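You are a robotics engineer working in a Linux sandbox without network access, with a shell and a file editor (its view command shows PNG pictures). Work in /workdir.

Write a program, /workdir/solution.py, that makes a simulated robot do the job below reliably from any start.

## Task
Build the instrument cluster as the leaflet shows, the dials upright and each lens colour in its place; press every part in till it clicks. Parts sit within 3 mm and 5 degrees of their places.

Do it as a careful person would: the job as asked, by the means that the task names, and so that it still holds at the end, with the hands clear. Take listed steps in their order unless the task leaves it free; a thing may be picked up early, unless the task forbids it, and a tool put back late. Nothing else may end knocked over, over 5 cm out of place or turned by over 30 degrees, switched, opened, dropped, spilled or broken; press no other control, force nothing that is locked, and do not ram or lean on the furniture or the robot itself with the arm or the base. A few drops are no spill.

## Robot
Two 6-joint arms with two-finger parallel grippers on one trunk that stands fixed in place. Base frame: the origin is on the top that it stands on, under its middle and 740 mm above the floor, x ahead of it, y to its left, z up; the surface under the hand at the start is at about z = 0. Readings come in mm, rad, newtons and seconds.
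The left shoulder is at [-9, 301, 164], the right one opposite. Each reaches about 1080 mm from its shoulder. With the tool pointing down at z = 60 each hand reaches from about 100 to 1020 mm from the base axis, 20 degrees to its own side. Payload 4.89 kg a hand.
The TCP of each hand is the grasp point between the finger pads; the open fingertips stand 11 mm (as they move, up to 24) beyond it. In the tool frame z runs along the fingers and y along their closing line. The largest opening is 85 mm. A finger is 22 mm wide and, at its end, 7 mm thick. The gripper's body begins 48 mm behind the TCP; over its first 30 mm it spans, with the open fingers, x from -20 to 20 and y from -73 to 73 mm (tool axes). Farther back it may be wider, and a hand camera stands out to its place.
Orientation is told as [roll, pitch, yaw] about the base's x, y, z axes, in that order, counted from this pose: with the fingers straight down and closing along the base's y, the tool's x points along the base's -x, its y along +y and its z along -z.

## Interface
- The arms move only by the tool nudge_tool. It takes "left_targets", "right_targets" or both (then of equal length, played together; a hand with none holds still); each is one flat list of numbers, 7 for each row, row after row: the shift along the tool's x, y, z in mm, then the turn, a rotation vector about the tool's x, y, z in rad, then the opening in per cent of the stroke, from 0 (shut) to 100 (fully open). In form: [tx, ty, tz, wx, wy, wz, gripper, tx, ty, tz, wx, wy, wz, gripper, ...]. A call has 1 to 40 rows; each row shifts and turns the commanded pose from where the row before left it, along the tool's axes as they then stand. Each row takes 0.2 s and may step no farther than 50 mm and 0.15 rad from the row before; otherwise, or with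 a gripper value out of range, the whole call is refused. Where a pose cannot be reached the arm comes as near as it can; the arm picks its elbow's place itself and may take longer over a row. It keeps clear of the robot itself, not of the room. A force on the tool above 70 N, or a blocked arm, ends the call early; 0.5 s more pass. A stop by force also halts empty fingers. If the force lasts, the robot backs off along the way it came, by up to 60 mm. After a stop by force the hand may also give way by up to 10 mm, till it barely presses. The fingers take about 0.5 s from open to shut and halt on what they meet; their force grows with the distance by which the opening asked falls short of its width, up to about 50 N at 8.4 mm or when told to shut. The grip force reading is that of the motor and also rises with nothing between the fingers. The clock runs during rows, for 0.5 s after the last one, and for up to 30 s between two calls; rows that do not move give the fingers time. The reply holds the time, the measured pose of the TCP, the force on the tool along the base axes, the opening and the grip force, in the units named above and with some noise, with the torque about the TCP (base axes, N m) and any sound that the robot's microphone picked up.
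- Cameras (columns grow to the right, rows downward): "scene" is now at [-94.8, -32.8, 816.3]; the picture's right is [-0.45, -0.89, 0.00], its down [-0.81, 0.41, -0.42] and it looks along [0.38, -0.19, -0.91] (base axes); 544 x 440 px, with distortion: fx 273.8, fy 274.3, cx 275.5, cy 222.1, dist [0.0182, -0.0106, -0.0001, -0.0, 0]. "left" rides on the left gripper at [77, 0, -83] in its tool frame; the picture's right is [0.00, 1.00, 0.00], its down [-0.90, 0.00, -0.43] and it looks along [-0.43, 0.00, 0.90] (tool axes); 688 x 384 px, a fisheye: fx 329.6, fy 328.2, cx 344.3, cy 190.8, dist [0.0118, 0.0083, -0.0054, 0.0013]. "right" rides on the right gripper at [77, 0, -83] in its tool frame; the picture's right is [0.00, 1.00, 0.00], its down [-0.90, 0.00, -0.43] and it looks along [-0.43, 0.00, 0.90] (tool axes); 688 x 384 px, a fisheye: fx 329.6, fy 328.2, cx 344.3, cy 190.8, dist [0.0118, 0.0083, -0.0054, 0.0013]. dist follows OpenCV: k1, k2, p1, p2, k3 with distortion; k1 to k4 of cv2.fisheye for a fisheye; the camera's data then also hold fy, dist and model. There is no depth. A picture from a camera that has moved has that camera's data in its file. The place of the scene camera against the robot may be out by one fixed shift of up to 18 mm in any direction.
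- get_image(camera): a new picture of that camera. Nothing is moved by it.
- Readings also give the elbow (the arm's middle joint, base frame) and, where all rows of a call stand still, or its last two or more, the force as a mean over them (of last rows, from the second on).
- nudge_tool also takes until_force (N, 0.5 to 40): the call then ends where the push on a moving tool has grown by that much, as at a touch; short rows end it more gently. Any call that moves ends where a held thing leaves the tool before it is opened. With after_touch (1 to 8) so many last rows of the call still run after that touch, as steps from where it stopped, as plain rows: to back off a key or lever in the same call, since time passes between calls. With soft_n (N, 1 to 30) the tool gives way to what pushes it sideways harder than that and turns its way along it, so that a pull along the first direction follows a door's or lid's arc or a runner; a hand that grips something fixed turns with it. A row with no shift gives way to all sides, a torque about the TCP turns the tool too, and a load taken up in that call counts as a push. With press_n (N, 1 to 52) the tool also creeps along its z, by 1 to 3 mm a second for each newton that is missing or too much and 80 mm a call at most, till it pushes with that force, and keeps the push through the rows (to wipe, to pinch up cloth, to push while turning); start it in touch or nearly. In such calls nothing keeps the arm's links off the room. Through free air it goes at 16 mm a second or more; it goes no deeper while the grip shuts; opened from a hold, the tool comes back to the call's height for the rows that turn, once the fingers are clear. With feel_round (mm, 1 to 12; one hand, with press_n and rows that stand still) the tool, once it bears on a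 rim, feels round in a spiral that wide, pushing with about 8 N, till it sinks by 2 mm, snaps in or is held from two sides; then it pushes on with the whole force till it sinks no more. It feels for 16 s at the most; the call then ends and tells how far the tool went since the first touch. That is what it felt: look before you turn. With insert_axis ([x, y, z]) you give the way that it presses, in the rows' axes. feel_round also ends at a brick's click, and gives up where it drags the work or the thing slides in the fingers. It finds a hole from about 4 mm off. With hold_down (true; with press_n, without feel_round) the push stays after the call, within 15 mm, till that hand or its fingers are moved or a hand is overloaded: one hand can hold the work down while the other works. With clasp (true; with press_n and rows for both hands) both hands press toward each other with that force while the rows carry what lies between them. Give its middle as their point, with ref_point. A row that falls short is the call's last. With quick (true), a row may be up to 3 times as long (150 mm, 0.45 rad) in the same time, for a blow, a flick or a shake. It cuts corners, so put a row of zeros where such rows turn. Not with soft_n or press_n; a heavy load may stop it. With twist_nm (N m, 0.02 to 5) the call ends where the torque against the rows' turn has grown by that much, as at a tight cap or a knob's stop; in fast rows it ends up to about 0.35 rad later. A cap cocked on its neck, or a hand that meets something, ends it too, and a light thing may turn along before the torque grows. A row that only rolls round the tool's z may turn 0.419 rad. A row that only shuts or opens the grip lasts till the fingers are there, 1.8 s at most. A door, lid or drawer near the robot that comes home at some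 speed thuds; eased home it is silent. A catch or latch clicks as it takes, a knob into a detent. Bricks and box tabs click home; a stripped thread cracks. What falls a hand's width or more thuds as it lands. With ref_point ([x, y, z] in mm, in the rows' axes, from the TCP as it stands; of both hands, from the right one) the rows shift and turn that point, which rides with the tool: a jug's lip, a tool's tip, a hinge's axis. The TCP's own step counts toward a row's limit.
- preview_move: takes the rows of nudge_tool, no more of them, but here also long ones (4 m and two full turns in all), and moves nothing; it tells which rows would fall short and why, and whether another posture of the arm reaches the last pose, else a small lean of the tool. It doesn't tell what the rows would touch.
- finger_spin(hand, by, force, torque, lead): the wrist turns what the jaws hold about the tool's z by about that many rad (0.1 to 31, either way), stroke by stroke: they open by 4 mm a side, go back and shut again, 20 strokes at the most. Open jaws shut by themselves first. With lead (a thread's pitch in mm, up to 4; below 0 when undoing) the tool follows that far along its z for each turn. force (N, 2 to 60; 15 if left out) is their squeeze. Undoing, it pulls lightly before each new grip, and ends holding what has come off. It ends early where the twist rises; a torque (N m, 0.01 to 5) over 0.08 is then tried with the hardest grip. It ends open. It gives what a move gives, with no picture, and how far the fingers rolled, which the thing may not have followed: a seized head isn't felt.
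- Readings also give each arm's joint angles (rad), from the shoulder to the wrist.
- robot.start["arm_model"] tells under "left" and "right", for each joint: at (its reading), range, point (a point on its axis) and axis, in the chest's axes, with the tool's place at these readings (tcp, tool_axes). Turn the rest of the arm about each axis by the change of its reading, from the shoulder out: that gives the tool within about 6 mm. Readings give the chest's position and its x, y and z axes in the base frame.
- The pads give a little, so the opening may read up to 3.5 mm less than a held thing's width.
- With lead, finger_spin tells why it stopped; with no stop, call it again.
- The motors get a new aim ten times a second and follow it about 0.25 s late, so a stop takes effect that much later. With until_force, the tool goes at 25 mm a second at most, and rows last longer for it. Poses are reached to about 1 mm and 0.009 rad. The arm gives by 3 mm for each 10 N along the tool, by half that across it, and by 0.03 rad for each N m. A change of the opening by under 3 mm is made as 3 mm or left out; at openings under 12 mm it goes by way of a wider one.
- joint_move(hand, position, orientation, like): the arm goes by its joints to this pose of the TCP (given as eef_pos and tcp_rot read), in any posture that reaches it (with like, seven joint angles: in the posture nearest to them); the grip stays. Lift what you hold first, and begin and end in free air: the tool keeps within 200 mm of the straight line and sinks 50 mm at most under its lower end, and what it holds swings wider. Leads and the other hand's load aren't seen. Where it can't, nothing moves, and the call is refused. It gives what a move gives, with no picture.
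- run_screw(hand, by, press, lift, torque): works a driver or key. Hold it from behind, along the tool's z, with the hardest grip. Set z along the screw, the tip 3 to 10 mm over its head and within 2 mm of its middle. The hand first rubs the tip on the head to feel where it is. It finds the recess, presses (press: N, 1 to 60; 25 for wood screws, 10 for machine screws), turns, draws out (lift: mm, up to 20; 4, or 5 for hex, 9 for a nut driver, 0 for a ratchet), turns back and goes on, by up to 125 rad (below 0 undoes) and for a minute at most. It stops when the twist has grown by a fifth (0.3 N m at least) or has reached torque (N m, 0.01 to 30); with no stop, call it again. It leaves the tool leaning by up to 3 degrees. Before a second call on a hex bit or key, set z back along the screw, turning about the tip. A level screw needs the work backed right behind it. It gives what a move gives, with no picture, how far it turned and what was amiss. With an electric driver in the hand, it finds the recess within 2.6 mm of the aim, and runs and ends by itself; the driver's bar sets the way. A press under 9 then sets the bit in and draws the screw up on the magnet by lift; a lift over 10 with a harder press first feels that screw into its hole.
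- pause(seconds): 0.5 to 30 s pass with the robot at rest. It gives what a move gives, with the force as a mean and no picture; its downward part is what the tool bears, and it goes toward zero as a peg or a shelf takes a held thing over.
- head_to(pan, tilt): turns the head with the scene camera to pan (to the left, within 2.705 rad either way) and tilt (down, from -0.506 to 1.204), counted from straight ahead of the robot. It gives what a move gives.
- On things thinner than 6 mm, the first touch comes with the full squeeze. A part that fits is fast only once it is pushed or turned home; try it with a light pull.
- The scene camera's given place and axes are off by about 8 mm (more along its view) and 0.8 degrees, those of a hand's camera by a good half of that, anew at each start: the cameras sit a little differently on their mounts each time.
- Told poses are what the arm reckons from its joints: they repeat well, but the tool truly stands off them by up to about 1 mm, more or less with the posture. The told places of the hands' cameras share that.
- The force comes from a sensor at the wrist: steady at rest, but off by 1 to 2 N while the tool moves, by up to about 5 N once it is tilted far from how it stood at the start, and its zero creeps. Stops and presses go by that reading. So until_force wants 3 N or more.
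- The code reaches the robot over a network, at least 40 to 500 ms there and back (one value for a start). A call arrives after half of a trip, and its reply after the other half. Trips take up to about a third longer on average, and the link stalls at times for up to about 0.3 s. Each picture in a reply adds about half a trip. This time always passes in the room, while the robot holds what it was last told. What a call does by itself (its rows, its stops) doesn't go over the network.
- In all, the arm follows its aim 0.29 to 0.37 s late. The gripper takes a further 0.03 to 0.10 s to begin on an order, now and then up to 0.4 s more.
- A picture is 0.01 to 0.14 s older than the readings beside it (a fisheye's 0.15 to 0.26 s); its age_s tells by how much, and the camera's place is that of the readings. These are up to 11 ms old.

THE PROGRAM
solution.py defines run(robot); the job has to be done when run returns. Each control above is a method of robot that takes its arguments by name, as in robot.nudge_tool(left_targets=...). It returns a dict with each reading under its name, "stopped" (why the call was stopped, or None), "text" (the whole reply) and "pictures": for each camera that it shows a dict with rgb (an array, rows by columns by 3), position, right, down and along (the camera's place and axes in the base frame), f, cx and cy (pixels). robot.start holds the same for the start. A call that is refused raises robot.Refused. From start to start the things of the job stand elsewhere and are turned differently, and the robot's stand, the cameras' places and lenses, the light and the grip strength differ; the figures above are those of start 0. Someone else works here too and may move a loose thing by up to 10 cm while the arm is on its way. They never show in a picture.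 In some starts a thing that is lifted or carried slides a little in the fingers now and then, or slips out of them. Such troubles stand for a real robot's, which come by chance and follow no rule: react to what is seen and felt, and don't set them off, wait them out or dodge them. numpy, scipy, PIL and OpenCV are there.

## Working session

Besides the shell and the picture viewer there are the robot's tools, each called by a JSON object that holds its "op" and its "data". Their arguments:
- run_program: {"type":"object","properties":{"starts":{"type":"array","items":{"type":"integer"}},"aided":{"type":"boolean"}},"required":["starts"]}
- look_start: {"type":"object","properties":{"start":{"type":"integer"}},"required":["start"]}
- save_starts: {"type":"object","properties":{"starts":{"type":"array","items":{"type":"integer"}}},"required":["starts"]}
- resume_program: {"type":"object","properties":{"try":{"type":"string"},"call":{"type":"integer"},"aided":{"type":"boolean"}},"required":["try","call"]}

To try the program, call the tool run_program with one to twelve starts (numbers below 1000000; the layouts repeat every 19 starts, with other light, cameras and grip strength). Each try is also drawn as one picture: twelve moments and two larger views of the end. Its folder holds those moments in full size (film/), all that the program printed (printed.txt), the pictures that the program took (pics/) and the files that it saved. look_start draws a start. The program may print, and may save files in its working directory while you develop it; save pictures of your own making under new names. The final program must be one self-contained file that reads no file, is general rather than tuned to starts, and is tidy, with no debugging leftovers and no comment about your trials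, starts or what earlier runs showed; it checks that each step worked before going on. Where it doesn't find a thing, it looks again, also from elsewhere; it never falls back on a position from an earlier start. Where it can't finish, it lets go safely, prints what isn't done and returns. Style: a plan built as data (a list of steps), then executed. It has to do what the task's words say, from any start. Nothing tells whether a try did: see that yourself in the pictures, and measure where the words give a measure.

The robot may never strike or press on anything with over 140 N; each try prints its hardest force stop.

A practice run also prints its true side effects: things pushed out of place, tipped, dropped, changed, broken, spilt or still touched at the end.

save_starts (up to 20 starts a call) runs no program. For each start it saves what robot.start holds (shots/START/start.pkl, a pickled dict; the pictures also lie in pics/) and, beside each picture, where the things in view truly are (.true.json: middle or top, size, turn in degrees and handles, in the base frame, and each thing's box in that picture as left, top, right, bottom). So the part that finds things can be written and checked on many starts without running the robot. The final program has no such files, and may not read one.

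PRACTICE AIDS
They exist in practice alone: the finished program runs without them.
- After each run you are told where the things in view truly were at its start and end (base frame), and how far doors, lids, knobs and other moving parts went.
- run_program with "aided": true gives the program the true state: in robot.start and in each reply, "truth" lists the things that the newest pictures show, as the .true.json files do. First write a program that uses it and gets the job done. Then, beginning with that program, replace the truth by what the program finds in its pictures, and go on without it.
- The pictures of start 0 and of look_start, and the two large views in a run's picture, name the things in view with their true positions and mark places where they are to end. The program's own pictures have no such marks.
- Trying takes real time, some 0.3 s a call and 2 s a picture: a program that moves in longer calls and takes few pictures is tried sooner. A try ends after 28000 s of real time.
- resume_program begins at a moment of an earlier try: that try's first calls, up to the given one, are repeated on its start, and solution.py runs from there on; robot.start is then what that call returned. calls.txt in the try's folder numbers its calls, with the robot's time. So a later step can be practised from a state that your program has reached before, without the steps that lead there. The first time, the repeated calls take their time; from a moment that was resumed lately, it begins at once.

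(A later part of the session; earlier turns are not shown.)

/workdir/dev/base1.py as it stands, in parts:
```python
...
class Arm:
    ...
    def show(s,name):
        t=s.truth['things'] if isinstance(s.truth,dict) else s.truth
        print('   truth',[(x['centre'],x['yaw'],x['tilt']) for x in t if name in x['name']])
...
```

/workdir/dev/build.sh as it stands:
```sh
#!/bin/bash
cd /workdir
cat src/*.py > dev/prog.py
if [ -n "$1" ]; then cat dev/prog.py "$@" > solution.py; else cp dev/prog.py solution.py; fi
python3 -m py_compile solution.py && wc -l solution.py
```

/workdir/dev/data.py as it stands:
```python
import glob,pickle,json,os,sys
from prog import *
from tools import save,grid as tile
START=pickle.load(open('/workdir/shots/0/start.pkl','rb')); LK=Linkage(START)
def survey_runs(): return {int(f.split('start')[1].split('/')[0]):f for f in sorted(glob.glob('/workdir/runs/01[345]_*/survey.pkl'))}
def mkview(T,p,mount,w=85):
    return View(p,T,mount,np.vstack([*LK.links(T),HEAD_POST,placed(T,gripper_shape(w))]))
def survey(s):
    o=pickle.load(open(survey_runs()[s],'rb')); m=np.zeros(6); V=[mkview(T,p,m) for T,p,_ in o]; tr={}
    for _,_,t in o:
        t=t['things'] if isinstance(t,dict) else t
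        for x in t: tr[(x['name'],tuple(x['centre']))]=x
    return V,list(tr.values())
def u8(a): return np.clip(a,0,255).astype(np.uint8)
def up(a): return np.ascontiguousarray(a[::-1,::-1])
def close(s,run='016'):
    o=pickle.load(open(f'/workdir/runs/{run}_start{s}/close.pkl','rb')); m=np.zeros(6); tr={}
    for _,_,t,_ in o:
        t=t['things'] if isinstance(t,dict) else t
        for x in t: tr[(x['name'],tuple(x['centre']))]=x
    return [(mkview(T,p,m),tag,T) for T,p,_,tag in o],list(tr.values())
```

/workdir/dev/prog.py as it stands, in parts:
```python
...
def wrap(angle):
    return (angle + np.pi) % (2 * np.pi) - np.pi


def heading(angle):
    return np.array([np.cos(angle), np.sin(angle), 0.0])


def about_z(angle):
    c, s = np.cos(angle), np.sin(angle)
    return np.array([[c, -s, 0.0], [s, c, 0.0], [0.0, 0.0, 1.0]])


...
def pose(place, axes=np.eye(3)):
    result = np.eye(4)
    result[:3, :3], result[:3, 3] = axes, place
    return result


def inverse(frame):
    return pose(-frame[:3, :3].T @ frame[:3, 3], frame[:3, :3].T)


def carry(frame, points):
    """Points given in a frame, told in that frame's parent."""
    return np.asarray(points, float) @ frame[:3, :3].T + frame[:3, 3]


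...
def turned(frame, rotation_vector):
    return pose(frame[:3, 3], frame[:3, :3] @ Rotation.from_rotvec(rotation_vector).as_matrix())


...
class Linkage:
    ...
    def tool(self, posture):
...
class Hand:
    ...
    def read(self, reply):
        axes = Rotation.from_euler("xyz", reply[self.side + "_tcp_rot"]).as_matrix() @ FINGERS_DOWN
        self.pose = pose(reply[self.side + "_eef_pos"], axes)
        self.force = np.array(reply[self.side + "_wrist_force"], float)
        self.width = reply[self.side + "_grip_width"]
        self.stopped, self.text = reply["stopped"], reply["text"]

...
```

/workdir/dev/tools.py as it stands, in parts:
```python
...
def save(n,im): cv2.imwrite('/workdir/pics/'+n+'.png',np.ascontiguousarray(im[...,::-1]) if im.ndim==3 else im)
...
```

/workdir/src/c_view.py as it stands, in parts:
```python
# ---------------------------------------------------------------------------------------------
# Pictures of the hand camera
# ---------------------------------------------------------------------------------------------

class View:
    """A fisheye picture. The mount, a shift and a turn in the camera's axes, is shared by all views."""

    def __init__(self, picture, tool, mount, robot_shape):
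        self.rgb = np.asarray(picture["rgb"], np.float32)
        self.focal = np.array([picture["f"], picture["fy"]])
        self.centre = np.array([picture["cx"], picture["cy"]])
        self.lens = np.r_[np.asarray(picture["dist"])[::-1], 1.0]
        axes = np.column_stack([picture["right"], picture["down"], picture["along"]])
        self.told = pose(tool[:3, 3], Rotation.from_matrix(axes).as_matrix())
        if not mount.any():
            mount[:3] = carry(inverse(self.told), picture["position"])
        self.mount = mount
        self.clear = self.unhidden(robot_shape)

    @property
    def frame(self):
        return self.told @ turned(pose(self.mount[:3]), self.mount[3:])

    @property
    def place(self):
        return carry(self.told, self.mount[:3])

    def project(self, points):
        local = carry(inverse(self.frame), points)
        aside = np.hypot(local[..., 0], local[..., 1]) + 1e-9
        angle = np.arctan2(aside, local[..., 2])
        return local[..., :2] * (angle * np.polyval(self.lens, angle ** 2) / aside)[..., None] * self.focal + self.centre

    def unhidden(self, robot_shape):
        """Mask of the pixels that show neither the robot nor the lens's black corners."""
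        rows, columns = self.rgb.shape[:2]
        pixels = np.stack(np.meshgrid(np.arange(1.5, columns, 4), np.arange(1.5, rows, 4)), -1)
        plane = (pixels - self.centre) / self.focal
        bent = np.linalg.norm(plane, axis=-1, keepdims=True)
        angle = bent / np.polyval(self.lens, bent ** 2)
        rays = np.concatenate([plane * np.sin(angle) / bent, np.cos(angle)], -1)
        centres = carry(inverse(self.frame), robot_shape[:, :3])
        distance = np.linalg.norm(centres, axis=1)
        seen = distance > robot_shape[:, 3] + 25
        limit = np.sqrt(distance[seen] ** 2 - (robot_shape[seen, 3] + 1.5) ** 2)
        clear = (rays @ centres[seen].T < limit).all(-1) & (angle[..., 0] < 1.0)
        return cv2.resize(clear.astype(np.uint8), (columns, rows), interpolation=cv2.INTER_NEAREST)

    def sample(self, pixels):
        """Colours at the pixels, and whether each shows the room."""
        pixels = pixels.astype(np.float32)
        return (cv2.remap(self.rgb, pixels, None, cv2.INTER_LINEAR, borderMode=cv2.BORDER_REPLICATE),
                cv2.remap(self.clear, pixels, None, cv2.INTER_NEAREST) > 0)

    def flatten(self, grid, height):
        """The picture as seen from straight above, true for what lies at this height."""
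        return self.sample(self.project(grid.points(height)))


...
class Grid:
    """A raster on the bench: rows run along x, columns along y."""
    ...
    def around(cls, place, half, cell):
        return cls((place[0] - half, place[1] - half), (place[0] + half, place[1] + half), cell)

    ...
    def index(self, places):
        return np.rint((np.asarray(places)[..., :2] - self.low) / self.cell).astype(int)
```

View /workdir/pics/a.png

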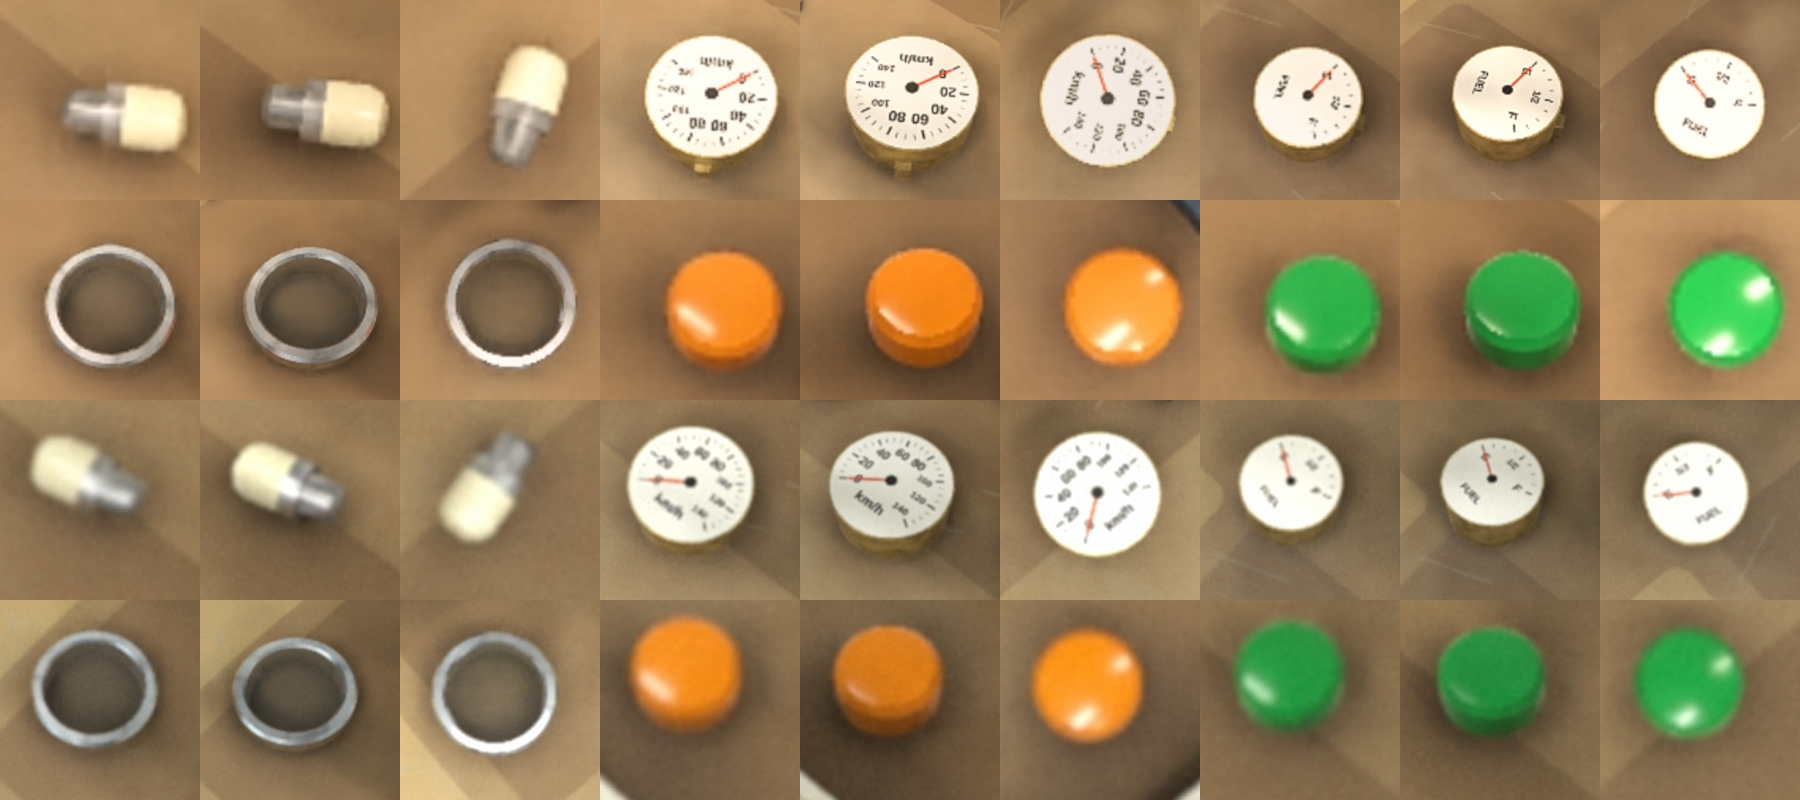

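View /workdir/pics/b.png

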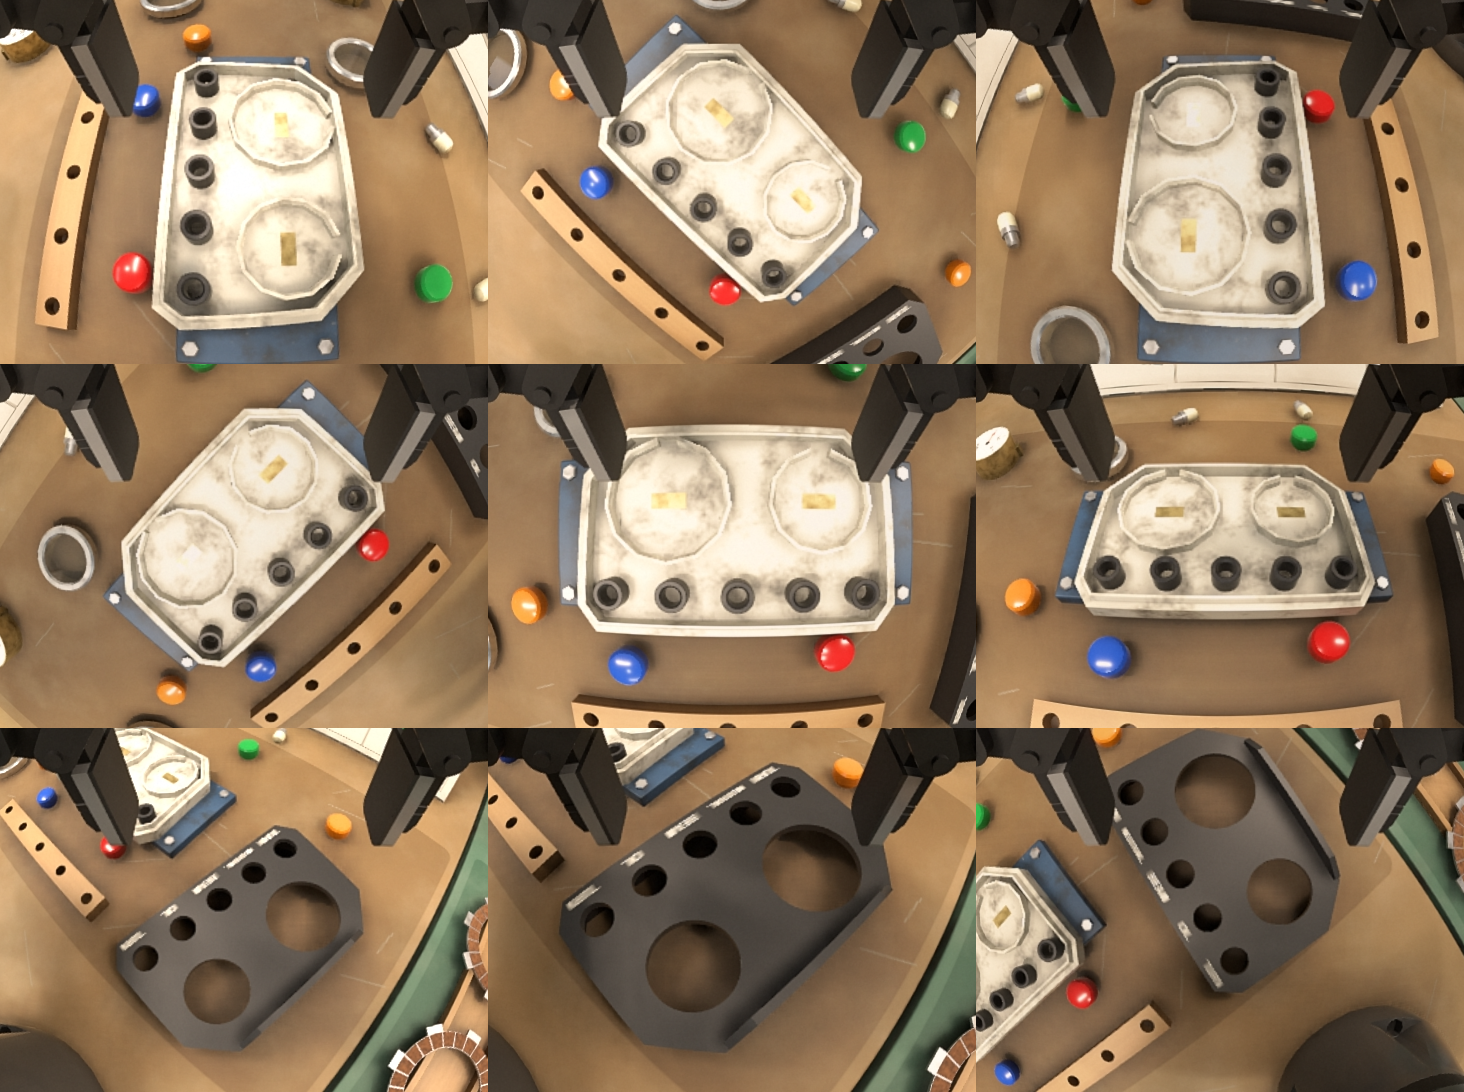

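```bash
cd /workdir && python3 - <<'E'
s=open('src/c_view.py').read()
old=s[:s.index('    @property\n    def frame')]
new='''# ---------------------------------------------------------------------------------------------
# Pictures of the hand camera
# ---------------------------------------------------------------------------------------------

@dataclass
class Camera:
    """What all pictures share: the mount (a shift and a turn in the camera's axes) and the bench's tint."""
    mount: np.ndarray = None
    tints: list = field(default_factory=list)


class View:
    """A fisheye picture as three channels, all zero on the bench: lighter, cooler and greener."""

    def __init__(self, picture, tool, camera, robot_shape):
        self.focal = np.array([picture["f"], picture["fy"]])
        self.centre = np.array([picture["cx"], picture["cy"]])
        self.lens = np.r_[np.asarray(picture["dist"])[::-1], 1.0]
        axes = np.column_stack([picture["right"], picture["down"], picture["along"]])
        self.told = pose(tool[:3, 3], Rotation.from_matrix(axes).as_matrix())
        self.camera = camera
        if camera.mount is None:
            camera.mount = np.r_[carry(inverse(self.told), picture["position"]), 0, 0, 0]
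        rgb = cv2.GaussianBlur(np.asarray(picture["rgb"], np.float32), (0, 0), 0.6) + 6
        red, green, blue = np.moveaxis(np.log(rgb), -1, 0)
        self.channels = np.dstack([np.log(rgb.mean(-1)), blue - red, green - (red + blue) / 2])
        self.clear = self.unhidden(robot_shape)
        self.channels -= self.bench_colour().astype(np.float32)

    def bench_colour(self):
        """The bench is the commonest colour round the parts; its tint is pooled over the first pictures."""
        colours, clear = self.flatten(Grid((0, -550), (480, 100), 5.0), 0.0)
        colours = colours[clear]
        if len(self.camera.tints) < 7:
            self.camera.tints.append(np.median(colours[:, 1:], 0))
        tint = np.median(self.camera.tints, 0)
        alike = np.linalg.norm(colours[:, 1:] - tint, axis=1) < 0.12
        return np.r_[np.median(colours[alike, 0] if alike.sum() > 50 else self.channels[..., 0]), tint]

'''
s=s.replace(old,new).replace("turned(pose(self.mount[:3]), self.mount[3:])","turned(pose(self.camera.mount[:3]), self.camera.mount[3:])").replace("carry(self.told, self.mount[:3])","carry(self.told, self.camera.mount[:3])").replace("self.rgb.shape","self.channels.shape").replace("cv2.remap(self.rgb","cv2.remap(self.channels")
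open('src/c_view.py','w').write(s)
E
cat > src/d_parts.py <<'E'
# ---------------------------------------------------------------------------------------------
# What the parts look like. A part's frame has its origin under its middle. Its x points to the
# glass of a lying bulb, to twelve o'clock on a dial, and to the far side of housing and cover.
# ---------------------------------------------------------------------------------------------

def ramp(value, none, full):
    return np.clip((value - none) / (full - none), 0.0, 1.0)


def shade(name, channels):
    """How well each pixel fits a named shade, from 0 to 1."""
    light, cool, green = np.moveaxis(channels, -1, 0)
    grey = ramp(cool, 0.08, 0.18) * ramp(cool, 0.85, 0.7) * ramp(np.abs(green), 0.2, 0.13)
    shades = {
        "bench": lambda: ramp(np.hypot(cool, 1.5 * green), 0.24, 0.14),
        "grey": lambda: grey,
        "white": lambda: grey * ramp(light, 0.0, 0.25),
        "dark": lambda: ramp(cool, 0.08, 0.18) * ramp(np.abs(green), 0.2, 0.13) * ramp(light, 0.35, 0.1),
        "steel blue": lambda: ramp(cool, 0.55, 0.7),
        "orange": lambda: ramp(cool, -0.25, -0.45) * ramp(green, -0.25, -0.12) * ramp(light, -0.6, -0.35),
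        "red": lambda: ramp(green, -0.18, -0.32) * ramp(cool, 0.1, -0.1),
        "green": lambda: ramp(green, 0.3, 0.45),
        "blue": lambda: ramp(cool, 0.9, 1.15),
    }
    return 1 - shade(name[4:], channels) if name.startswith("not ") else shades[name]()


@dataclass
class Rim:
    """An edge that shows in pictures: inside it, the channels weighted by contrast are higher."""
    places: np.ndarray
    normals: np.ndarray
    profile: list
    contrast: tuple

    def outline(self, eye):
        """The points of the profile, (outward, height), that stand out farthest for an eye in the part's frame."""
        out, height = np.array(self.profile, float).T
        ahead = ((self.places - eye[:2]) * self.normals).sum(1)[:, None] + out
        best = np.argmax(np.arctan2(ahead, eye[2] - height), 1)
        return np.column_stack([self.places + self.normals * out[best, None], height[best]])


def circle(count):
    angles = np.arange(count) * 2 * np.pi / count
    return np.column_stack([np.cos(angles), np.sin(angles)])


def round_rim(middle, profile, contrast, count=36, hole=False):
    sign = -1 if hole else 1
    return Rim(np.tile(middle, (count, 1)), sign * circle(count), [(sign * r, z) for r, z in profile], contrast)


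def straight_rim(corners, profile, contrast, spacing=6.0):
    """A rim along corners that run anticlockwise."""
    places, normals = [], []
    for a, b in zip(np.array(corners[:-1], float), np.array(corners[1:], float)):
        length = np.linalg.norm(b - a)
        count, margin = max(3, int(length / spacing)), min(3.0, 0.25 * length) / length
        places.append(a + np.linspace(margin, 1 - margin, count)[:, None] * (b - a))
        normals.append(np.tile([b[1] - a[1], a[0] - b[0]], (count, 1)) / length)
    return Rim(np.vstack(places), np.vstack(normals), profile, contrast)


def box(u, v, near, far, half):
    """Signed distance from a rectangle that is symmetric in v."""
    return np.maximum(np.maximum(near - u, u - far), np.abs(v) - half)


def band(distance, low, high):
    return (distance >= low) & (distance <= high)


def ring(low, high):
    return lambda u, v: band(np.hypot(u, v), low, high)


@dataclass(eq=False)
class Kind:
    """Patches (shade, region) find a part in a flattened picture; rims then place it exactly."""
    name: str
    height: float
    footprint: np.ndarray
    patches: list
    rims: list
    level: float
    cell: float = 1.5
    turns: int = 1
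    needle: float = None

    @property
    def radius(self):
        return np.linalg.norm(self.footprint, axis=1).max()


COOLER, LIGHTER, DARKER = (0, 1, 0), (0.5, 0, 0), (-0.5, 0, 0)
SOCKETS = [(-31.0, 32.0 * k) for k in (2, 1, 0, -1, -2)]
LEFT_WELL, RIGHT_WELL = (16.0, 35.0), (16.0, -42.0)
CASE = [(54, -58), (54, 58), (28, 84), (-43, 84), (-52, 75), (-52, -75), (-43, -84), (28, -84), (54, -58)]


def case(u, v):
    return np.maximum(box(u, v, -52, 54, 84), np.maximum(u + np.abs(v) - 112, np.abs(v) - u - 127) * 0.7)


def to_sockets(u, v):
    return np.min([np.hypot(u - a, v - b) for a, b in SOCKETS], 0)


def to_windows(u, v):
    return np.minimum(np.hypot(u - LEFT_WELL[0], v - LEFT_WELL[1]) - 26, np.hypot(u - RIGHT_WELL[0], v - RIGHT_WELL[1]) - 21)


def lens_kind(colour, contrast):
    return Kind(colour + " lens", 16, 11 * circle(12),
                [(colour, ring(0, 9)), ("not " + colour, ring(17, 20)), ("not " + colour, ring(14, 17))],
                [round_rim((0, 0), [(11, 6), (11, 13.5), (9.5, 15.5)], contrast)], level=12)


def dial_kind(name, radius, needle):
    return Kind(name, 26, (radius + 1) * circle(20),
                [("white", ring(0, radius - 6)), ("white", ring(radius - 5, radius - 2)),
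                 ("not white", ring(radius + 1.5, radius + 4))],
                [round_rim((0, 0), [(radius - 0.7, 26)], (0.3, 1, 0), 48)], level=26, needle=needle)


def bezel_kind(name, radius):
    return Kind(name, 14, radius * circle(20),
                [("grey", ring(radius - 4.5, radius - 1)), ("not grey", ring(radius + 2, radius + 5))],
                [round_rim((0, 0), [(radius - 0.3, 13)], COOLER, 48)], level=13)


def bulb_kind():
    def shape(u, v):
        return np.minimum(box(u, v, -5, 12, 6), box(u, v, -12, 0, 4.4))

    def flank(first, last, radius):
        profile = [(radius * a, 6 + radius * b) for a, b in circle(24)]
        return [straight_rim(line, profile, COOLER, 1.5) for line in ([(first, 0), (last, 0)], [(last, 0), (first, 0)])]

    ends = [straight_rim([(12, -3), (12, 3)], [(0, 3), (0, 9), (-2, 0.5), (-2, 11.5)], COOLER),
            straight_rim([(-12, 3), (-12, -3)], [(0, 3), (0, 9)], COOLER)]
    return Kind("bulb", 12, np.array([(12, -6), (12, 6), (-12, 6), (-12, -6)], float),
                [("white", lambda u, v: box(u, v, 0, 10, 4.5) <= 0), ("grey", lambda u, v: box(u, v, -10.5, 0, 3) <= 0),
                 ("not grey", lambda u, v: band(shape(u, v), 2.5, 5))],
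                flank(-5, 12, 6) + flank(-12, -5, 4.4) + ends, level=6, cell=1.0, turns=16)


BULB = bulb_kind()
SPEEDOMETER = dial_kind("speedometer", 27.5, needle=np.radians(120))
FUEL_GAUGE = dial_kind("fuel gauge", 22.5, needle=np.radians(50))
LARGE_BEZEL, SMALL_BEZEL = bezel_kind("large bezel", 29), bezel_kind("small bezel", 24)
ORANGE_LENS, GREEN_LENS = lens_kind("orange", (0, -0.6, 0)), lens_kind("green", (0, 0, 0.6))
BLUE_LENS, RED_LENS = lens_kind("blue", (0, 0.4, 0)), lens_kind("red", (0, -0.2, -0.5))
COVER = Kind(
    "cover", 28, np.array(CASE[:-1], float),
    [("dark", lambda u, v: (case(u, v) < -4) & (to_windows(u, v) > 3) & (to_sockets(u, v) > 11) & (u > -42)),
     ("not dark", lambda u, v: to_windows(u, v) < -5), ("not dark", lambda u, v: band(case(u, v), 12, 18)),
     ("dark", lambda u, v: band(to_windows(u, v), 2, 7))],
    [round_rim(LEFT_WELL, [(26, 25), (26, 28)], COOLER, hole=True),
     round_rim(RIGHT_WELL, [(21, 25), (21, 28)], COOLER, hole=True),
     straight_rim(CASE[1:], [(0, 0), (0, 28)], COOLER)], level=28, cell=3.0, turns=90)
HOUSING = Kind(
    "housing", 27, np.array([(54, -84), (54, 84), (42, 102), (-42, 102), (-52, 84), (-52, -84), (-42, -102), (42, -102)], float),
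    [("white", lambda u, v: (case(u, v) < -4) & (to_sockets(u, v) > 12)), ("not white", lambda u, v: to_sockets(u, v) < 7),
     ("not white", lambda u, v: band(case(u, v), 6, 12)), ("steel blue", lambda u, v: (np.abs(u) < 26) & band(np.abs(v), 90, 99))],
    [straight_rim(CASE[:2], [(0, 9.5), (0, 21.5), (-4, 26)], COOLER), straight_rim(CASE[4:6], [(0, 9.5), (0, 21.5), (-4, 26)], COOLER)]
    + [round_rim(middle, [(8, 15.5), (8, 27)], DARKER, 16) for middle in SOCKETS]
    + [straight_rim([(42 * s, 86 * s), (42 * s, 102 * s), (-42 * s, 102 * s), (-42 * s, 86 * s)], [(0, 0), (0, 9.5)], COOLER)
       for s in (1, -1)], level=22, cell=3.0, turns=90)


E
cat > src/e_find.py <<'E'
# ---------------------------------------------------------------------------------------------
# Finding parts in pictures
# ---------------------------------------------------------------------------------------------

@dataclass(eq=False)
class Part:
    kind: Kind
    frame: np.ndarray
    score: float = 0.0

    @property
    def place(self):
        return self.frame[:3, 3]

    @property
    def yaw(self):
        return np.arctan2(self.frame[1, 0], self.frame[0, 0])


def apart(first, second):
    """Distance between two places, seen from above."""
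    return np.hypot(first[0] - second[0], first[1] - second[1])


def candidates(view, kind, middle, half, floor=0.0, least=0.3):
    """Where the picture looks like this kind of part, within a square on the bench; best first."""
    margin = kind.radius + 12
    grid = Grid.around(middle, half + margin, kind.cell)
    channels, clear = view.flatten(grid, floor + kind.level)
    clear = clear.astype(np.float32)
    maps = [shade(name, channels) * clear for name, _ in kind.patches]
    steps = np.arange(-int(margin / kind.cell), int(margin / kind.cell) + 1) * kind.cell
    x, y = np.meshgrid(steps, steps, indexing="ij")
    best, best_yaw = np.zeros(clear.shape), np.zeros(clear.shape)
    for yaw in np.arange(kind.turns) * 2 * np.pi / kind.turns:
        u, v = x * np.cos(yaw) + y * np.sin(yaw), y * np.cos(yaw) - x * np.sin(yaw)
        score = np.ones(clear.shape)
        for fits, (_, region) in zip(maps, kind.patches):
            kernel = region(u, v).astype(np.float32)
            kernel /= kernel.sum()
            seen = cv2.filter2D(clear, -1, kernel, borderType=cv2.BORDER_CONSTANT)
            score *= cv2.filter2D(fits, -1, kernel, borderType=cv2.BORDER_CONSTANT) / np.maximum(seen, 0.8)
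        best_yaw[score > best] = yaw
        best = np.maximum(best, score)
    found = []
    peaks = np.argwhere((best > least) & (best == ndimage.maximum_filter(best, 5)))
    for peak in sorted(map(tuple, peaks), key=lambda index: -best[index]):
        place = np.r_[grid.place(peak), floor]
        if np.abs(place[:2] - middle[:2]).max() <= half and all(apart(place, o.place) > 1.2 * kind.radius for o in found):
            found.append(Part(kind, pose(place, about_z(best_yaw[peak])), best[peak]))
    return found


def trace(view, part, span):
    """Seek the part's rims within span pixels of where they should show.

    Gives the rim points in the part's frame, the pixels found, the normals in the picture, and
    the number of points that were in view."""
    eye = carry(inverse(part.frame), view.place)
    rims = part.kind.rims
    points = np.vstack([rim.outline(eye) for rim in rims])
    tangents = np.vstack([rim.normals for rim in rims]) @ [[0, 1, 0], [-1, 0, 0]]
    contrast = np.vstack([np.tile(rim.contrast, (len(rim.places), 1)) for rim in rims])
    pixels = view.project(carry(part.frame, points))
    along = view.project(carry(part.frame, points + 0.1 * tangents)) - pixels
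    along /= np.linalg.norm(along, axis=1, keepdims=True)
    normals = along @ [[0, 1], [-1, 0]]
    offsets = np.arange(-span - 2, span + 2.01, 0.25)
    lines = pixels[:, None] + offsets[:, None] * normals[:, None]
    samples = [view.sample(lines + k * along[:, None]) for k in (-1, 0, 1)]
    profiles = (np.mean([channels for channels, _ in samples], 0) * contrast[:, None]).sum(2)
    fall = -4 * ndimage.gaussian_filter1d(profiles, 2.5, axis=1, order=1)[:, 8:-8]
    peak = fall.argmax(1)
    in_view = samples[1][1].all(1)
    good = in_view & (peak > 0) & (peak < fall.shape[1] - 1) & (fall.max(1) > 0.025)
    before, top, after = (fall[good, peak[good] + k] for k in (-1, 0, 1))
    offset = offsets[8 + peak[good]] + 0.125 * (before - after) / np.minimum(before - 2 * top + after, -1e-9)
    return points[good], pixels[good] + offset[:, None] * normals[good], normals[good], in_view.sum()


def refine(part, views, spans=(5, 3, 2), calibrate=False):
    """Fit the part's place and turn to its rims; with calibrate also its height and the camera's mount.

    Gives the share of the rim in view that lies where it should."""
    camera, share = views[0].camera, 0.0
    for span in spans:
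        traces = [trace(view, part, span) for view in views]
        if sum(len(points) for points, *_ in traces) < 10:
            return 0.0
        frame, mount = part.frame, camera.mount

        def misses(x):
            part.frame = pose(frame[:3, 3] + [x[0], x[1], x[3] if calibrate else 0.0],
                              frame[:3, :3] @ about_z(x[2] / 50 if part.kind.turns > 1 else 0.0))
            if calibrate:
                camera.mount = mount + x[4:] * [1, 1, 1, 0.005, 0.005, 0.005]
            return np.concatenate([((view.project(carry(part.frame, points)) - pixels) * normals).sum(1)
                                   for view, (points, pixels, normals, _) in zip(views, traces)] + [0.03 * x])

        solved = least_squares(misses, np.zeros(10 if calibrate else 3), loss="soft_l1" if span > 3 else "cauchy",
                               f_scale=0.6, max_nfev=15)
        share = (np.abs(misses(solved.x)[:-len(solved.x)]) < 1.2).sum() / sum(found[3] for found in traces)
    return share


def needle(view, dial):
    """The heading of the red needle on a dial's face, and how clearly it stands out."""
    rays = circle(360)[:, None] * np.linspace(0.2, 0.7, 14)[:, None] * dial.kind.radius
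    channels, clear = view.sample(view.project(np.dstack([rays, np.full(rays.shape[:2], 26.0)]) + dial.place))
    redness = channels @ [0, -0.5, -1]
    redness = ndimage.gaussian_filter1d(((redness - np.median(redness)) * clear).mean(1), 1.5, mode="wrap")
    near = redness.argmax() + np.arange(-12, 13)
    weights = np.maximum(redness[near % 360] - 0.4 * redness.max(), 1e-9)
    return np.radians(near @ weights / weights.sum()), redness.max()


E
dev/build.sh; cd dev; sed -i 's/m=np.zeros(6)/m=Camera()/' data.py
cat > p5.py <<'E'
from data import *
import time
for s in (30,34,21):
    V,tr=close(s); t0=time.time()
    c=candidates(V[3][0],HOUSING,np.array([300,-250.]),250); print([(p.place.round(1),round(p.yaw,2),round(p.score,2)) for p in c],time.time()-t0)
    H=c[0]; m0=V[0][0].camera.mount.copy()
    print(refine(H,[v for v,tag,_ in V if tag=='survey'],(6,4)),H.place)
    print(refine(H,[v for v,tag,_ in V if tag in('survey','housing')],(14,9,5,3,2,2),True),H.place.round(2),H.yaw,(V[0][0].camera.mount-m0).round(4),time.time()-t0)
    K={k.name:k for k in (BULB,SPEEDOMETER,FUEL_GAUGE,LARGE_BEZEL,SMALL_BEZEL,ORANGE_LENS,GREEN_LENS,BLUE_LENS,RED_LENS,COVER)}
    last=None
    for v,tag,T in V:
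        if tag in('survey','housing'): continue
        t=min([t for t in tr if t['name']==tag],key=lambda t:np.hypot(*(t['centre'][:2]-T[:2,3]))); k=K[tag.replace('warning ','').replace('cluster ','')]
        cen=np.array(t['centre'],float); a=np.radians(t['yaw']+90)
        if k.needle: cen-=2*heading(a)
        if k is COVER: cen-=heading(a)
        if tag!=last: print('\n%12s'%k.name,end=' '); last=tag
        c=candidates(v,k,cen,30,H.place[2])
        if not c: print('none',end=' | '); continue
        p=c[0]; sh=refine(p,[v]); x=''
        if k.needle: n,q=needle(v,p); x='%.1f %.2f'%(np.degrees(wrap(n-a)),q)
        if k.turns>1: x='%.1f'%np.degrees(wrap(p.yaw-(a if k is COVER else a-np.pi/2)))
        print('%.2f %.2f'%(p.score,sh),(p.place-cen)[:2].round(1),x,end=' | ')
    print()
E
python3 p5.py
```

```text
632 solution.py
[(array([ 332.7, -259.3,    0. ]), np.float64(0.0), np.float64(0.61))] 1.9682788848876953
0.445409429280397 [ 334.8323209  -260.23773676    0.        ]
0.8170859538784067 [ 337.77 -254.86    0.66] 0.0015532040169264597 [ 4.2570e+00  2.6240e+00  4.0506e+00  4.0000e-04  1.8000e-03 -1.5000e-03] 2.408708333969116

        bulb 0.98 1.00 [-0.2 -0.6] -0.5 | 0.99 1.00 [-0.1 -0.6] -0.1 | 0.98 0.92 [ 0.2 -0.7] -1.0 | 
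 speedometer 0.94 0.46 [-1.  -1.9] 130.1 0.25 | 0.90 0.54 [-1.3 -0.9] 125.9 0.41 | 0.90 0.46 [-1.7  0.9] 121.8 0.27 | 
  fuel gauge 0.94 0.44 [-1.2 -1.2] 66.8 0.30 | 0.91 0.46 [-1.2 -1.1] 67.0 0.40 | 0.97 0.46 [-1.4 -0.1] 64.6 0.28 | 
       cover 1.00 0.49 [-0.  -0.7] -0.4 | 0.96 0.43 [ 0.1 -0.7] -0.5 | 0.98 0.62 [ 0.1 -0.3] -0.3 | 
 large bezel 1.00 0.90 [-1. -1.]  | 1.00 0.94 [-0.9 -0.9]  | 0.99 0.73 [-0.7 -0.1]  | 
 small bezel 1.00 1.00 [-0.9 -1.3]  | 1.00 1.00 [-1.3 -1.1]  | 1.00 1.00 [-0.8 -0.2]  | 
 orange lens 0.92 0.78 [0.4 0.8]  | 0.97 0.47 [-0.8 -1.2]  | 0.85 1.00 [0.1 0. ]  | 
  green lens 0.97 0.58 [-0.4  0. ]  | 0.99 0.56 [-1.5 -0.5]  | 0.90 0.94 [-0.6 -0.2]  | 
   blue lens 0.93 0.83 [-0.2 -0.6]  | 0.97 0.97 [-0.3 -0.8]  | 0.88 1.00 [ 0.2 -0.5]  | 
    red lens 0.96 0.69 [-0.1 -0.3]  | 0.98 0.50 [-0.4 -0.6]  | 0.91 0.89 [-0.  -0.4]  | 
[(array([ 338.7, -256.3,    0. ]), np.float64(0.0), np.float64(0.51))] 1.8952207565307617
0.39103362391033625 [ 338.34726728 -255.49184103    0.        ]
0.81672689726381 [ 338.73 -255.27    0.55] -0.0013465093759475347 [ 4.6900e-02  2.0104e+00 -4.7965e+00  3.6000e-03  7.0000e-04 -2.0000e-04] 2.2541396617889404

        bulb 0.99 0.97 [1.3 0.8] -0.4 | 1.00 1.00 [1.1 0.6] 0.2 | 1.00 1.00 [1.3 0.8] 0.7 | 
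 speedometer 0.93 0.44 [ 0.  -1.2] 123.0 0.32 | 0.87 0.46 [ 0.1 -1.2] 123.6 0.43 | 0.92 0.46 [0.2 0.7] 118.3 0.20 | 
  fuel gauge 0.96 0.42 [ 0.7 -0.8] 65.4 0.20 | 0.95 0.44 [ 0.2 -0. ] 62.6 0.33 | 0.94 0.46 [0.6 1.9] 58.3 0.16 | 
       cover 0.97 0.52 [-0.3 -0.5] 0.2 | 
 large bezel 0.99 0.94 [ 0.2 -0.7]  | 0.99 0.88 [ 0.2 -1.1]  | 0.98 1.00 [ 0.5 -0.1]  | 
 small bezel 0.98 1.00 [ 0.6 -0.7]  | 0.98 0.92 [-0.  -1.1]  | 0.99 1.00 [0.5 0.2]  | 
 orange lens 0.91 0.64 [0.9 0.5]  | 0.94 0.58 [ 0.2 -0.9]  | 0.91 1.00 [0.3 0.1]  | 
   blue lens 0.91 0.86 [ 1.1 -0.4]  | 
    red lens 0.99 0.50 [ 0.6 -0.4]  | 1.00 0.64 [ 0.  -1.7]  | 0.97 0.81 [ 0.2 -0.5]  | 
[(array([ 341.7, -253.3,    0. ]), np.float64(0.0), np.float64(0.47))] 1.890500545501709
0.3001245330012453 [ 343.27732376 -251.98401313    0.        ]
0.6468440271257173 [ 338.16 -254.59    0.62] 0.0021553729301393874 [-1.5034e+00 -3.7075e+00 -5.8181e+00  1.8000e-03 -4.2000e-03 -6.6000e-03] 2.46447491645813

        bulb 1.00 0.97 [-0.3  0. ] 1.3 | 1.00 0.92 [-1.   0.2] -0.3 | 1.00 1.00 [-0.3  0.6] 1.7 | 
 speedometer 0.97 0.46 [-1.4 -0.3] 118.2 0.19 | 0.95 0.50 [-1.1 -0.3] 120.4 0.27 | 0.93 0.46 [-1.2  0.9] 121.7 0.21 | 
  fuel gauge 0.97 0.44 [-0.9 -0.7] 62.6 0.20 | 0.95 0.44 [-0.4 -0.8] 64.4 0.27 | 0.98 0.46 [-0.8  0.3] 60.8 0.21 | 
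       cover 0.88 0.38 [-0.9 -0.9] 0.1 | 
 large bezel 1.00 1.00 [-0.7 -0.6]  | 1.00 0.96 [-0.9 -0.5]  | 1.00 1.00 [-0.3  0.6]  | 
 small bezel 1.00 0.94 [-0.7  0. ]  | 1.00 0.88 [-1.2 -0.1]  | 1.00 0.96 [-0.6  0.8]  | 
 orange lens 0.95 0.53 [0.4 1.8]  | 1.00 0.42 [-1.2 -0.1]  | 0.91 0.86 [-0.7  0.7]  | 
  green lens 0.97 0.56 [-1.2 -1.4]  | 1.00 0.44 [-1.5 -1. ]  | 0.94 0.75 [-0.7  0.2]  | 
   blue lens 0.92 0.69 [-0.6  0.5]  | 
    red lens 1.00 0.56 [-1.  -1.3]  | 1.00 0.47 [-0.1 -1.9]  | 0.98 0.64 [-0.7  0.1]  | 
```

```bash
cd /workdir/dev && cat >> data.py <<'E'
KINDS={k.name:k for k in (BULB,SPEEDOMETER,FUEL_GAUGE,LARGE_BEZEL,SMALL_BEZEL,ORANGE_LENS,GREEN_LENS,BLUE_LENS,RED_LENS,COVER)}
def kind_of(n): return KINDS.get(n.replace('warning ','').replace('cluster ',''))
def true_part(t):
    k=kind_of(t['name']); cen=np.array(t['centre'],float); a=np.radians(t['yaw']+90)
    if k.needle: cen-=2*heading(a)
    if k is COVER: cen-=heading(a)
    if k is BULB: a-=np.pi/2
    return Part(k,pose([cen[0],cen[1],t['foot_top_z'][0]],about_z(a)))
def vis(v,mode='cool'):
    c=v.channels
    if mode=='cool': return u8(np.dstack([128+c[...,1]*200]*3))
    l=c[...,0]+4.75; d=c[...,1]-0.42; g=c[...,2]+0.05; r=np.stack([-d/2-g/3,2*g/3,d/2-g/3],-1); e=np.exp(r); return u8(e/e.mean(-1,keepdims=True)*np.exp(l)[...,None]-6)
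def overlay(v,p,size=300,span=4,mode='cool',mag=1.25):
    pts=np.vstack([r.outline(carry(inverse(p.frame),v.place)) for r in p.kind.rims]); px=v.project(carry(p.frame,pts))
    c=(px.max(0)+px.min(0))/2; h=(px.max(0)-px.min(0)).max()/2*mag
    g=np.stack(np.meshgrid(np.linspace(-h,h,size),np.linspace(-h,h,size)),-1)+c
    im=cv2.remap(vis(v,mode),g.astype('f4'),None,cv2.INTER_CUBIC); f=lambda q:tuple(int(x) for x in ((q-c+h)/(2*h)*(size-1)).round())
    for q in px: cv2.circle(im,f(q),1,(255,0,0),-1)
    for q in trace(v,p,span)[1]: cv2.circle(im,f(q),1,(0,255,0),-1)
    return up(im)
def calibrated(s):
    V,tr=close(s); H=candidates(V[3][0],HOUSING,np.array([330,-250.]),60)[0]
    refine(H,[v for v,tag,_ in V if tag=='survey'],(6,4)); sh=refine(H,[v for v,tag,_ in V if tag in('survey','housing')],(14,9,5,3,2,2),True)
    return V,tr,H,sh
E
cat > p6.py <<'E'
from data import *
V,tr,H,sh=calibrated(30)
ims=[overlay(v,H,600,mode=m,mag=1.05) for v,m in zip([v for v,tag,_ in V if tag=='housing'][1:4],['cool','rgb','cool'])]
a=tile(ims,3); ims=[]
for v,tag,T in V:
    if not any(k in tag for k in('speedo','cover','orange','green')): continue
    t=min([t for t in tr if t['name']==tag],key=lambda t:np.hypot(*(t['centre'][:2]-T[:2,3]))); p=true_part(t); p.frame[2,3]=H.place[2]
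    ims.append(overlay(v,p,300,span=6,mag=1.1 if 'cover' in tag else 1.4))
save('a',np.vstack([a,tile(ims,6)]))
E
python3 p6.py
```

```text
(no output)
```

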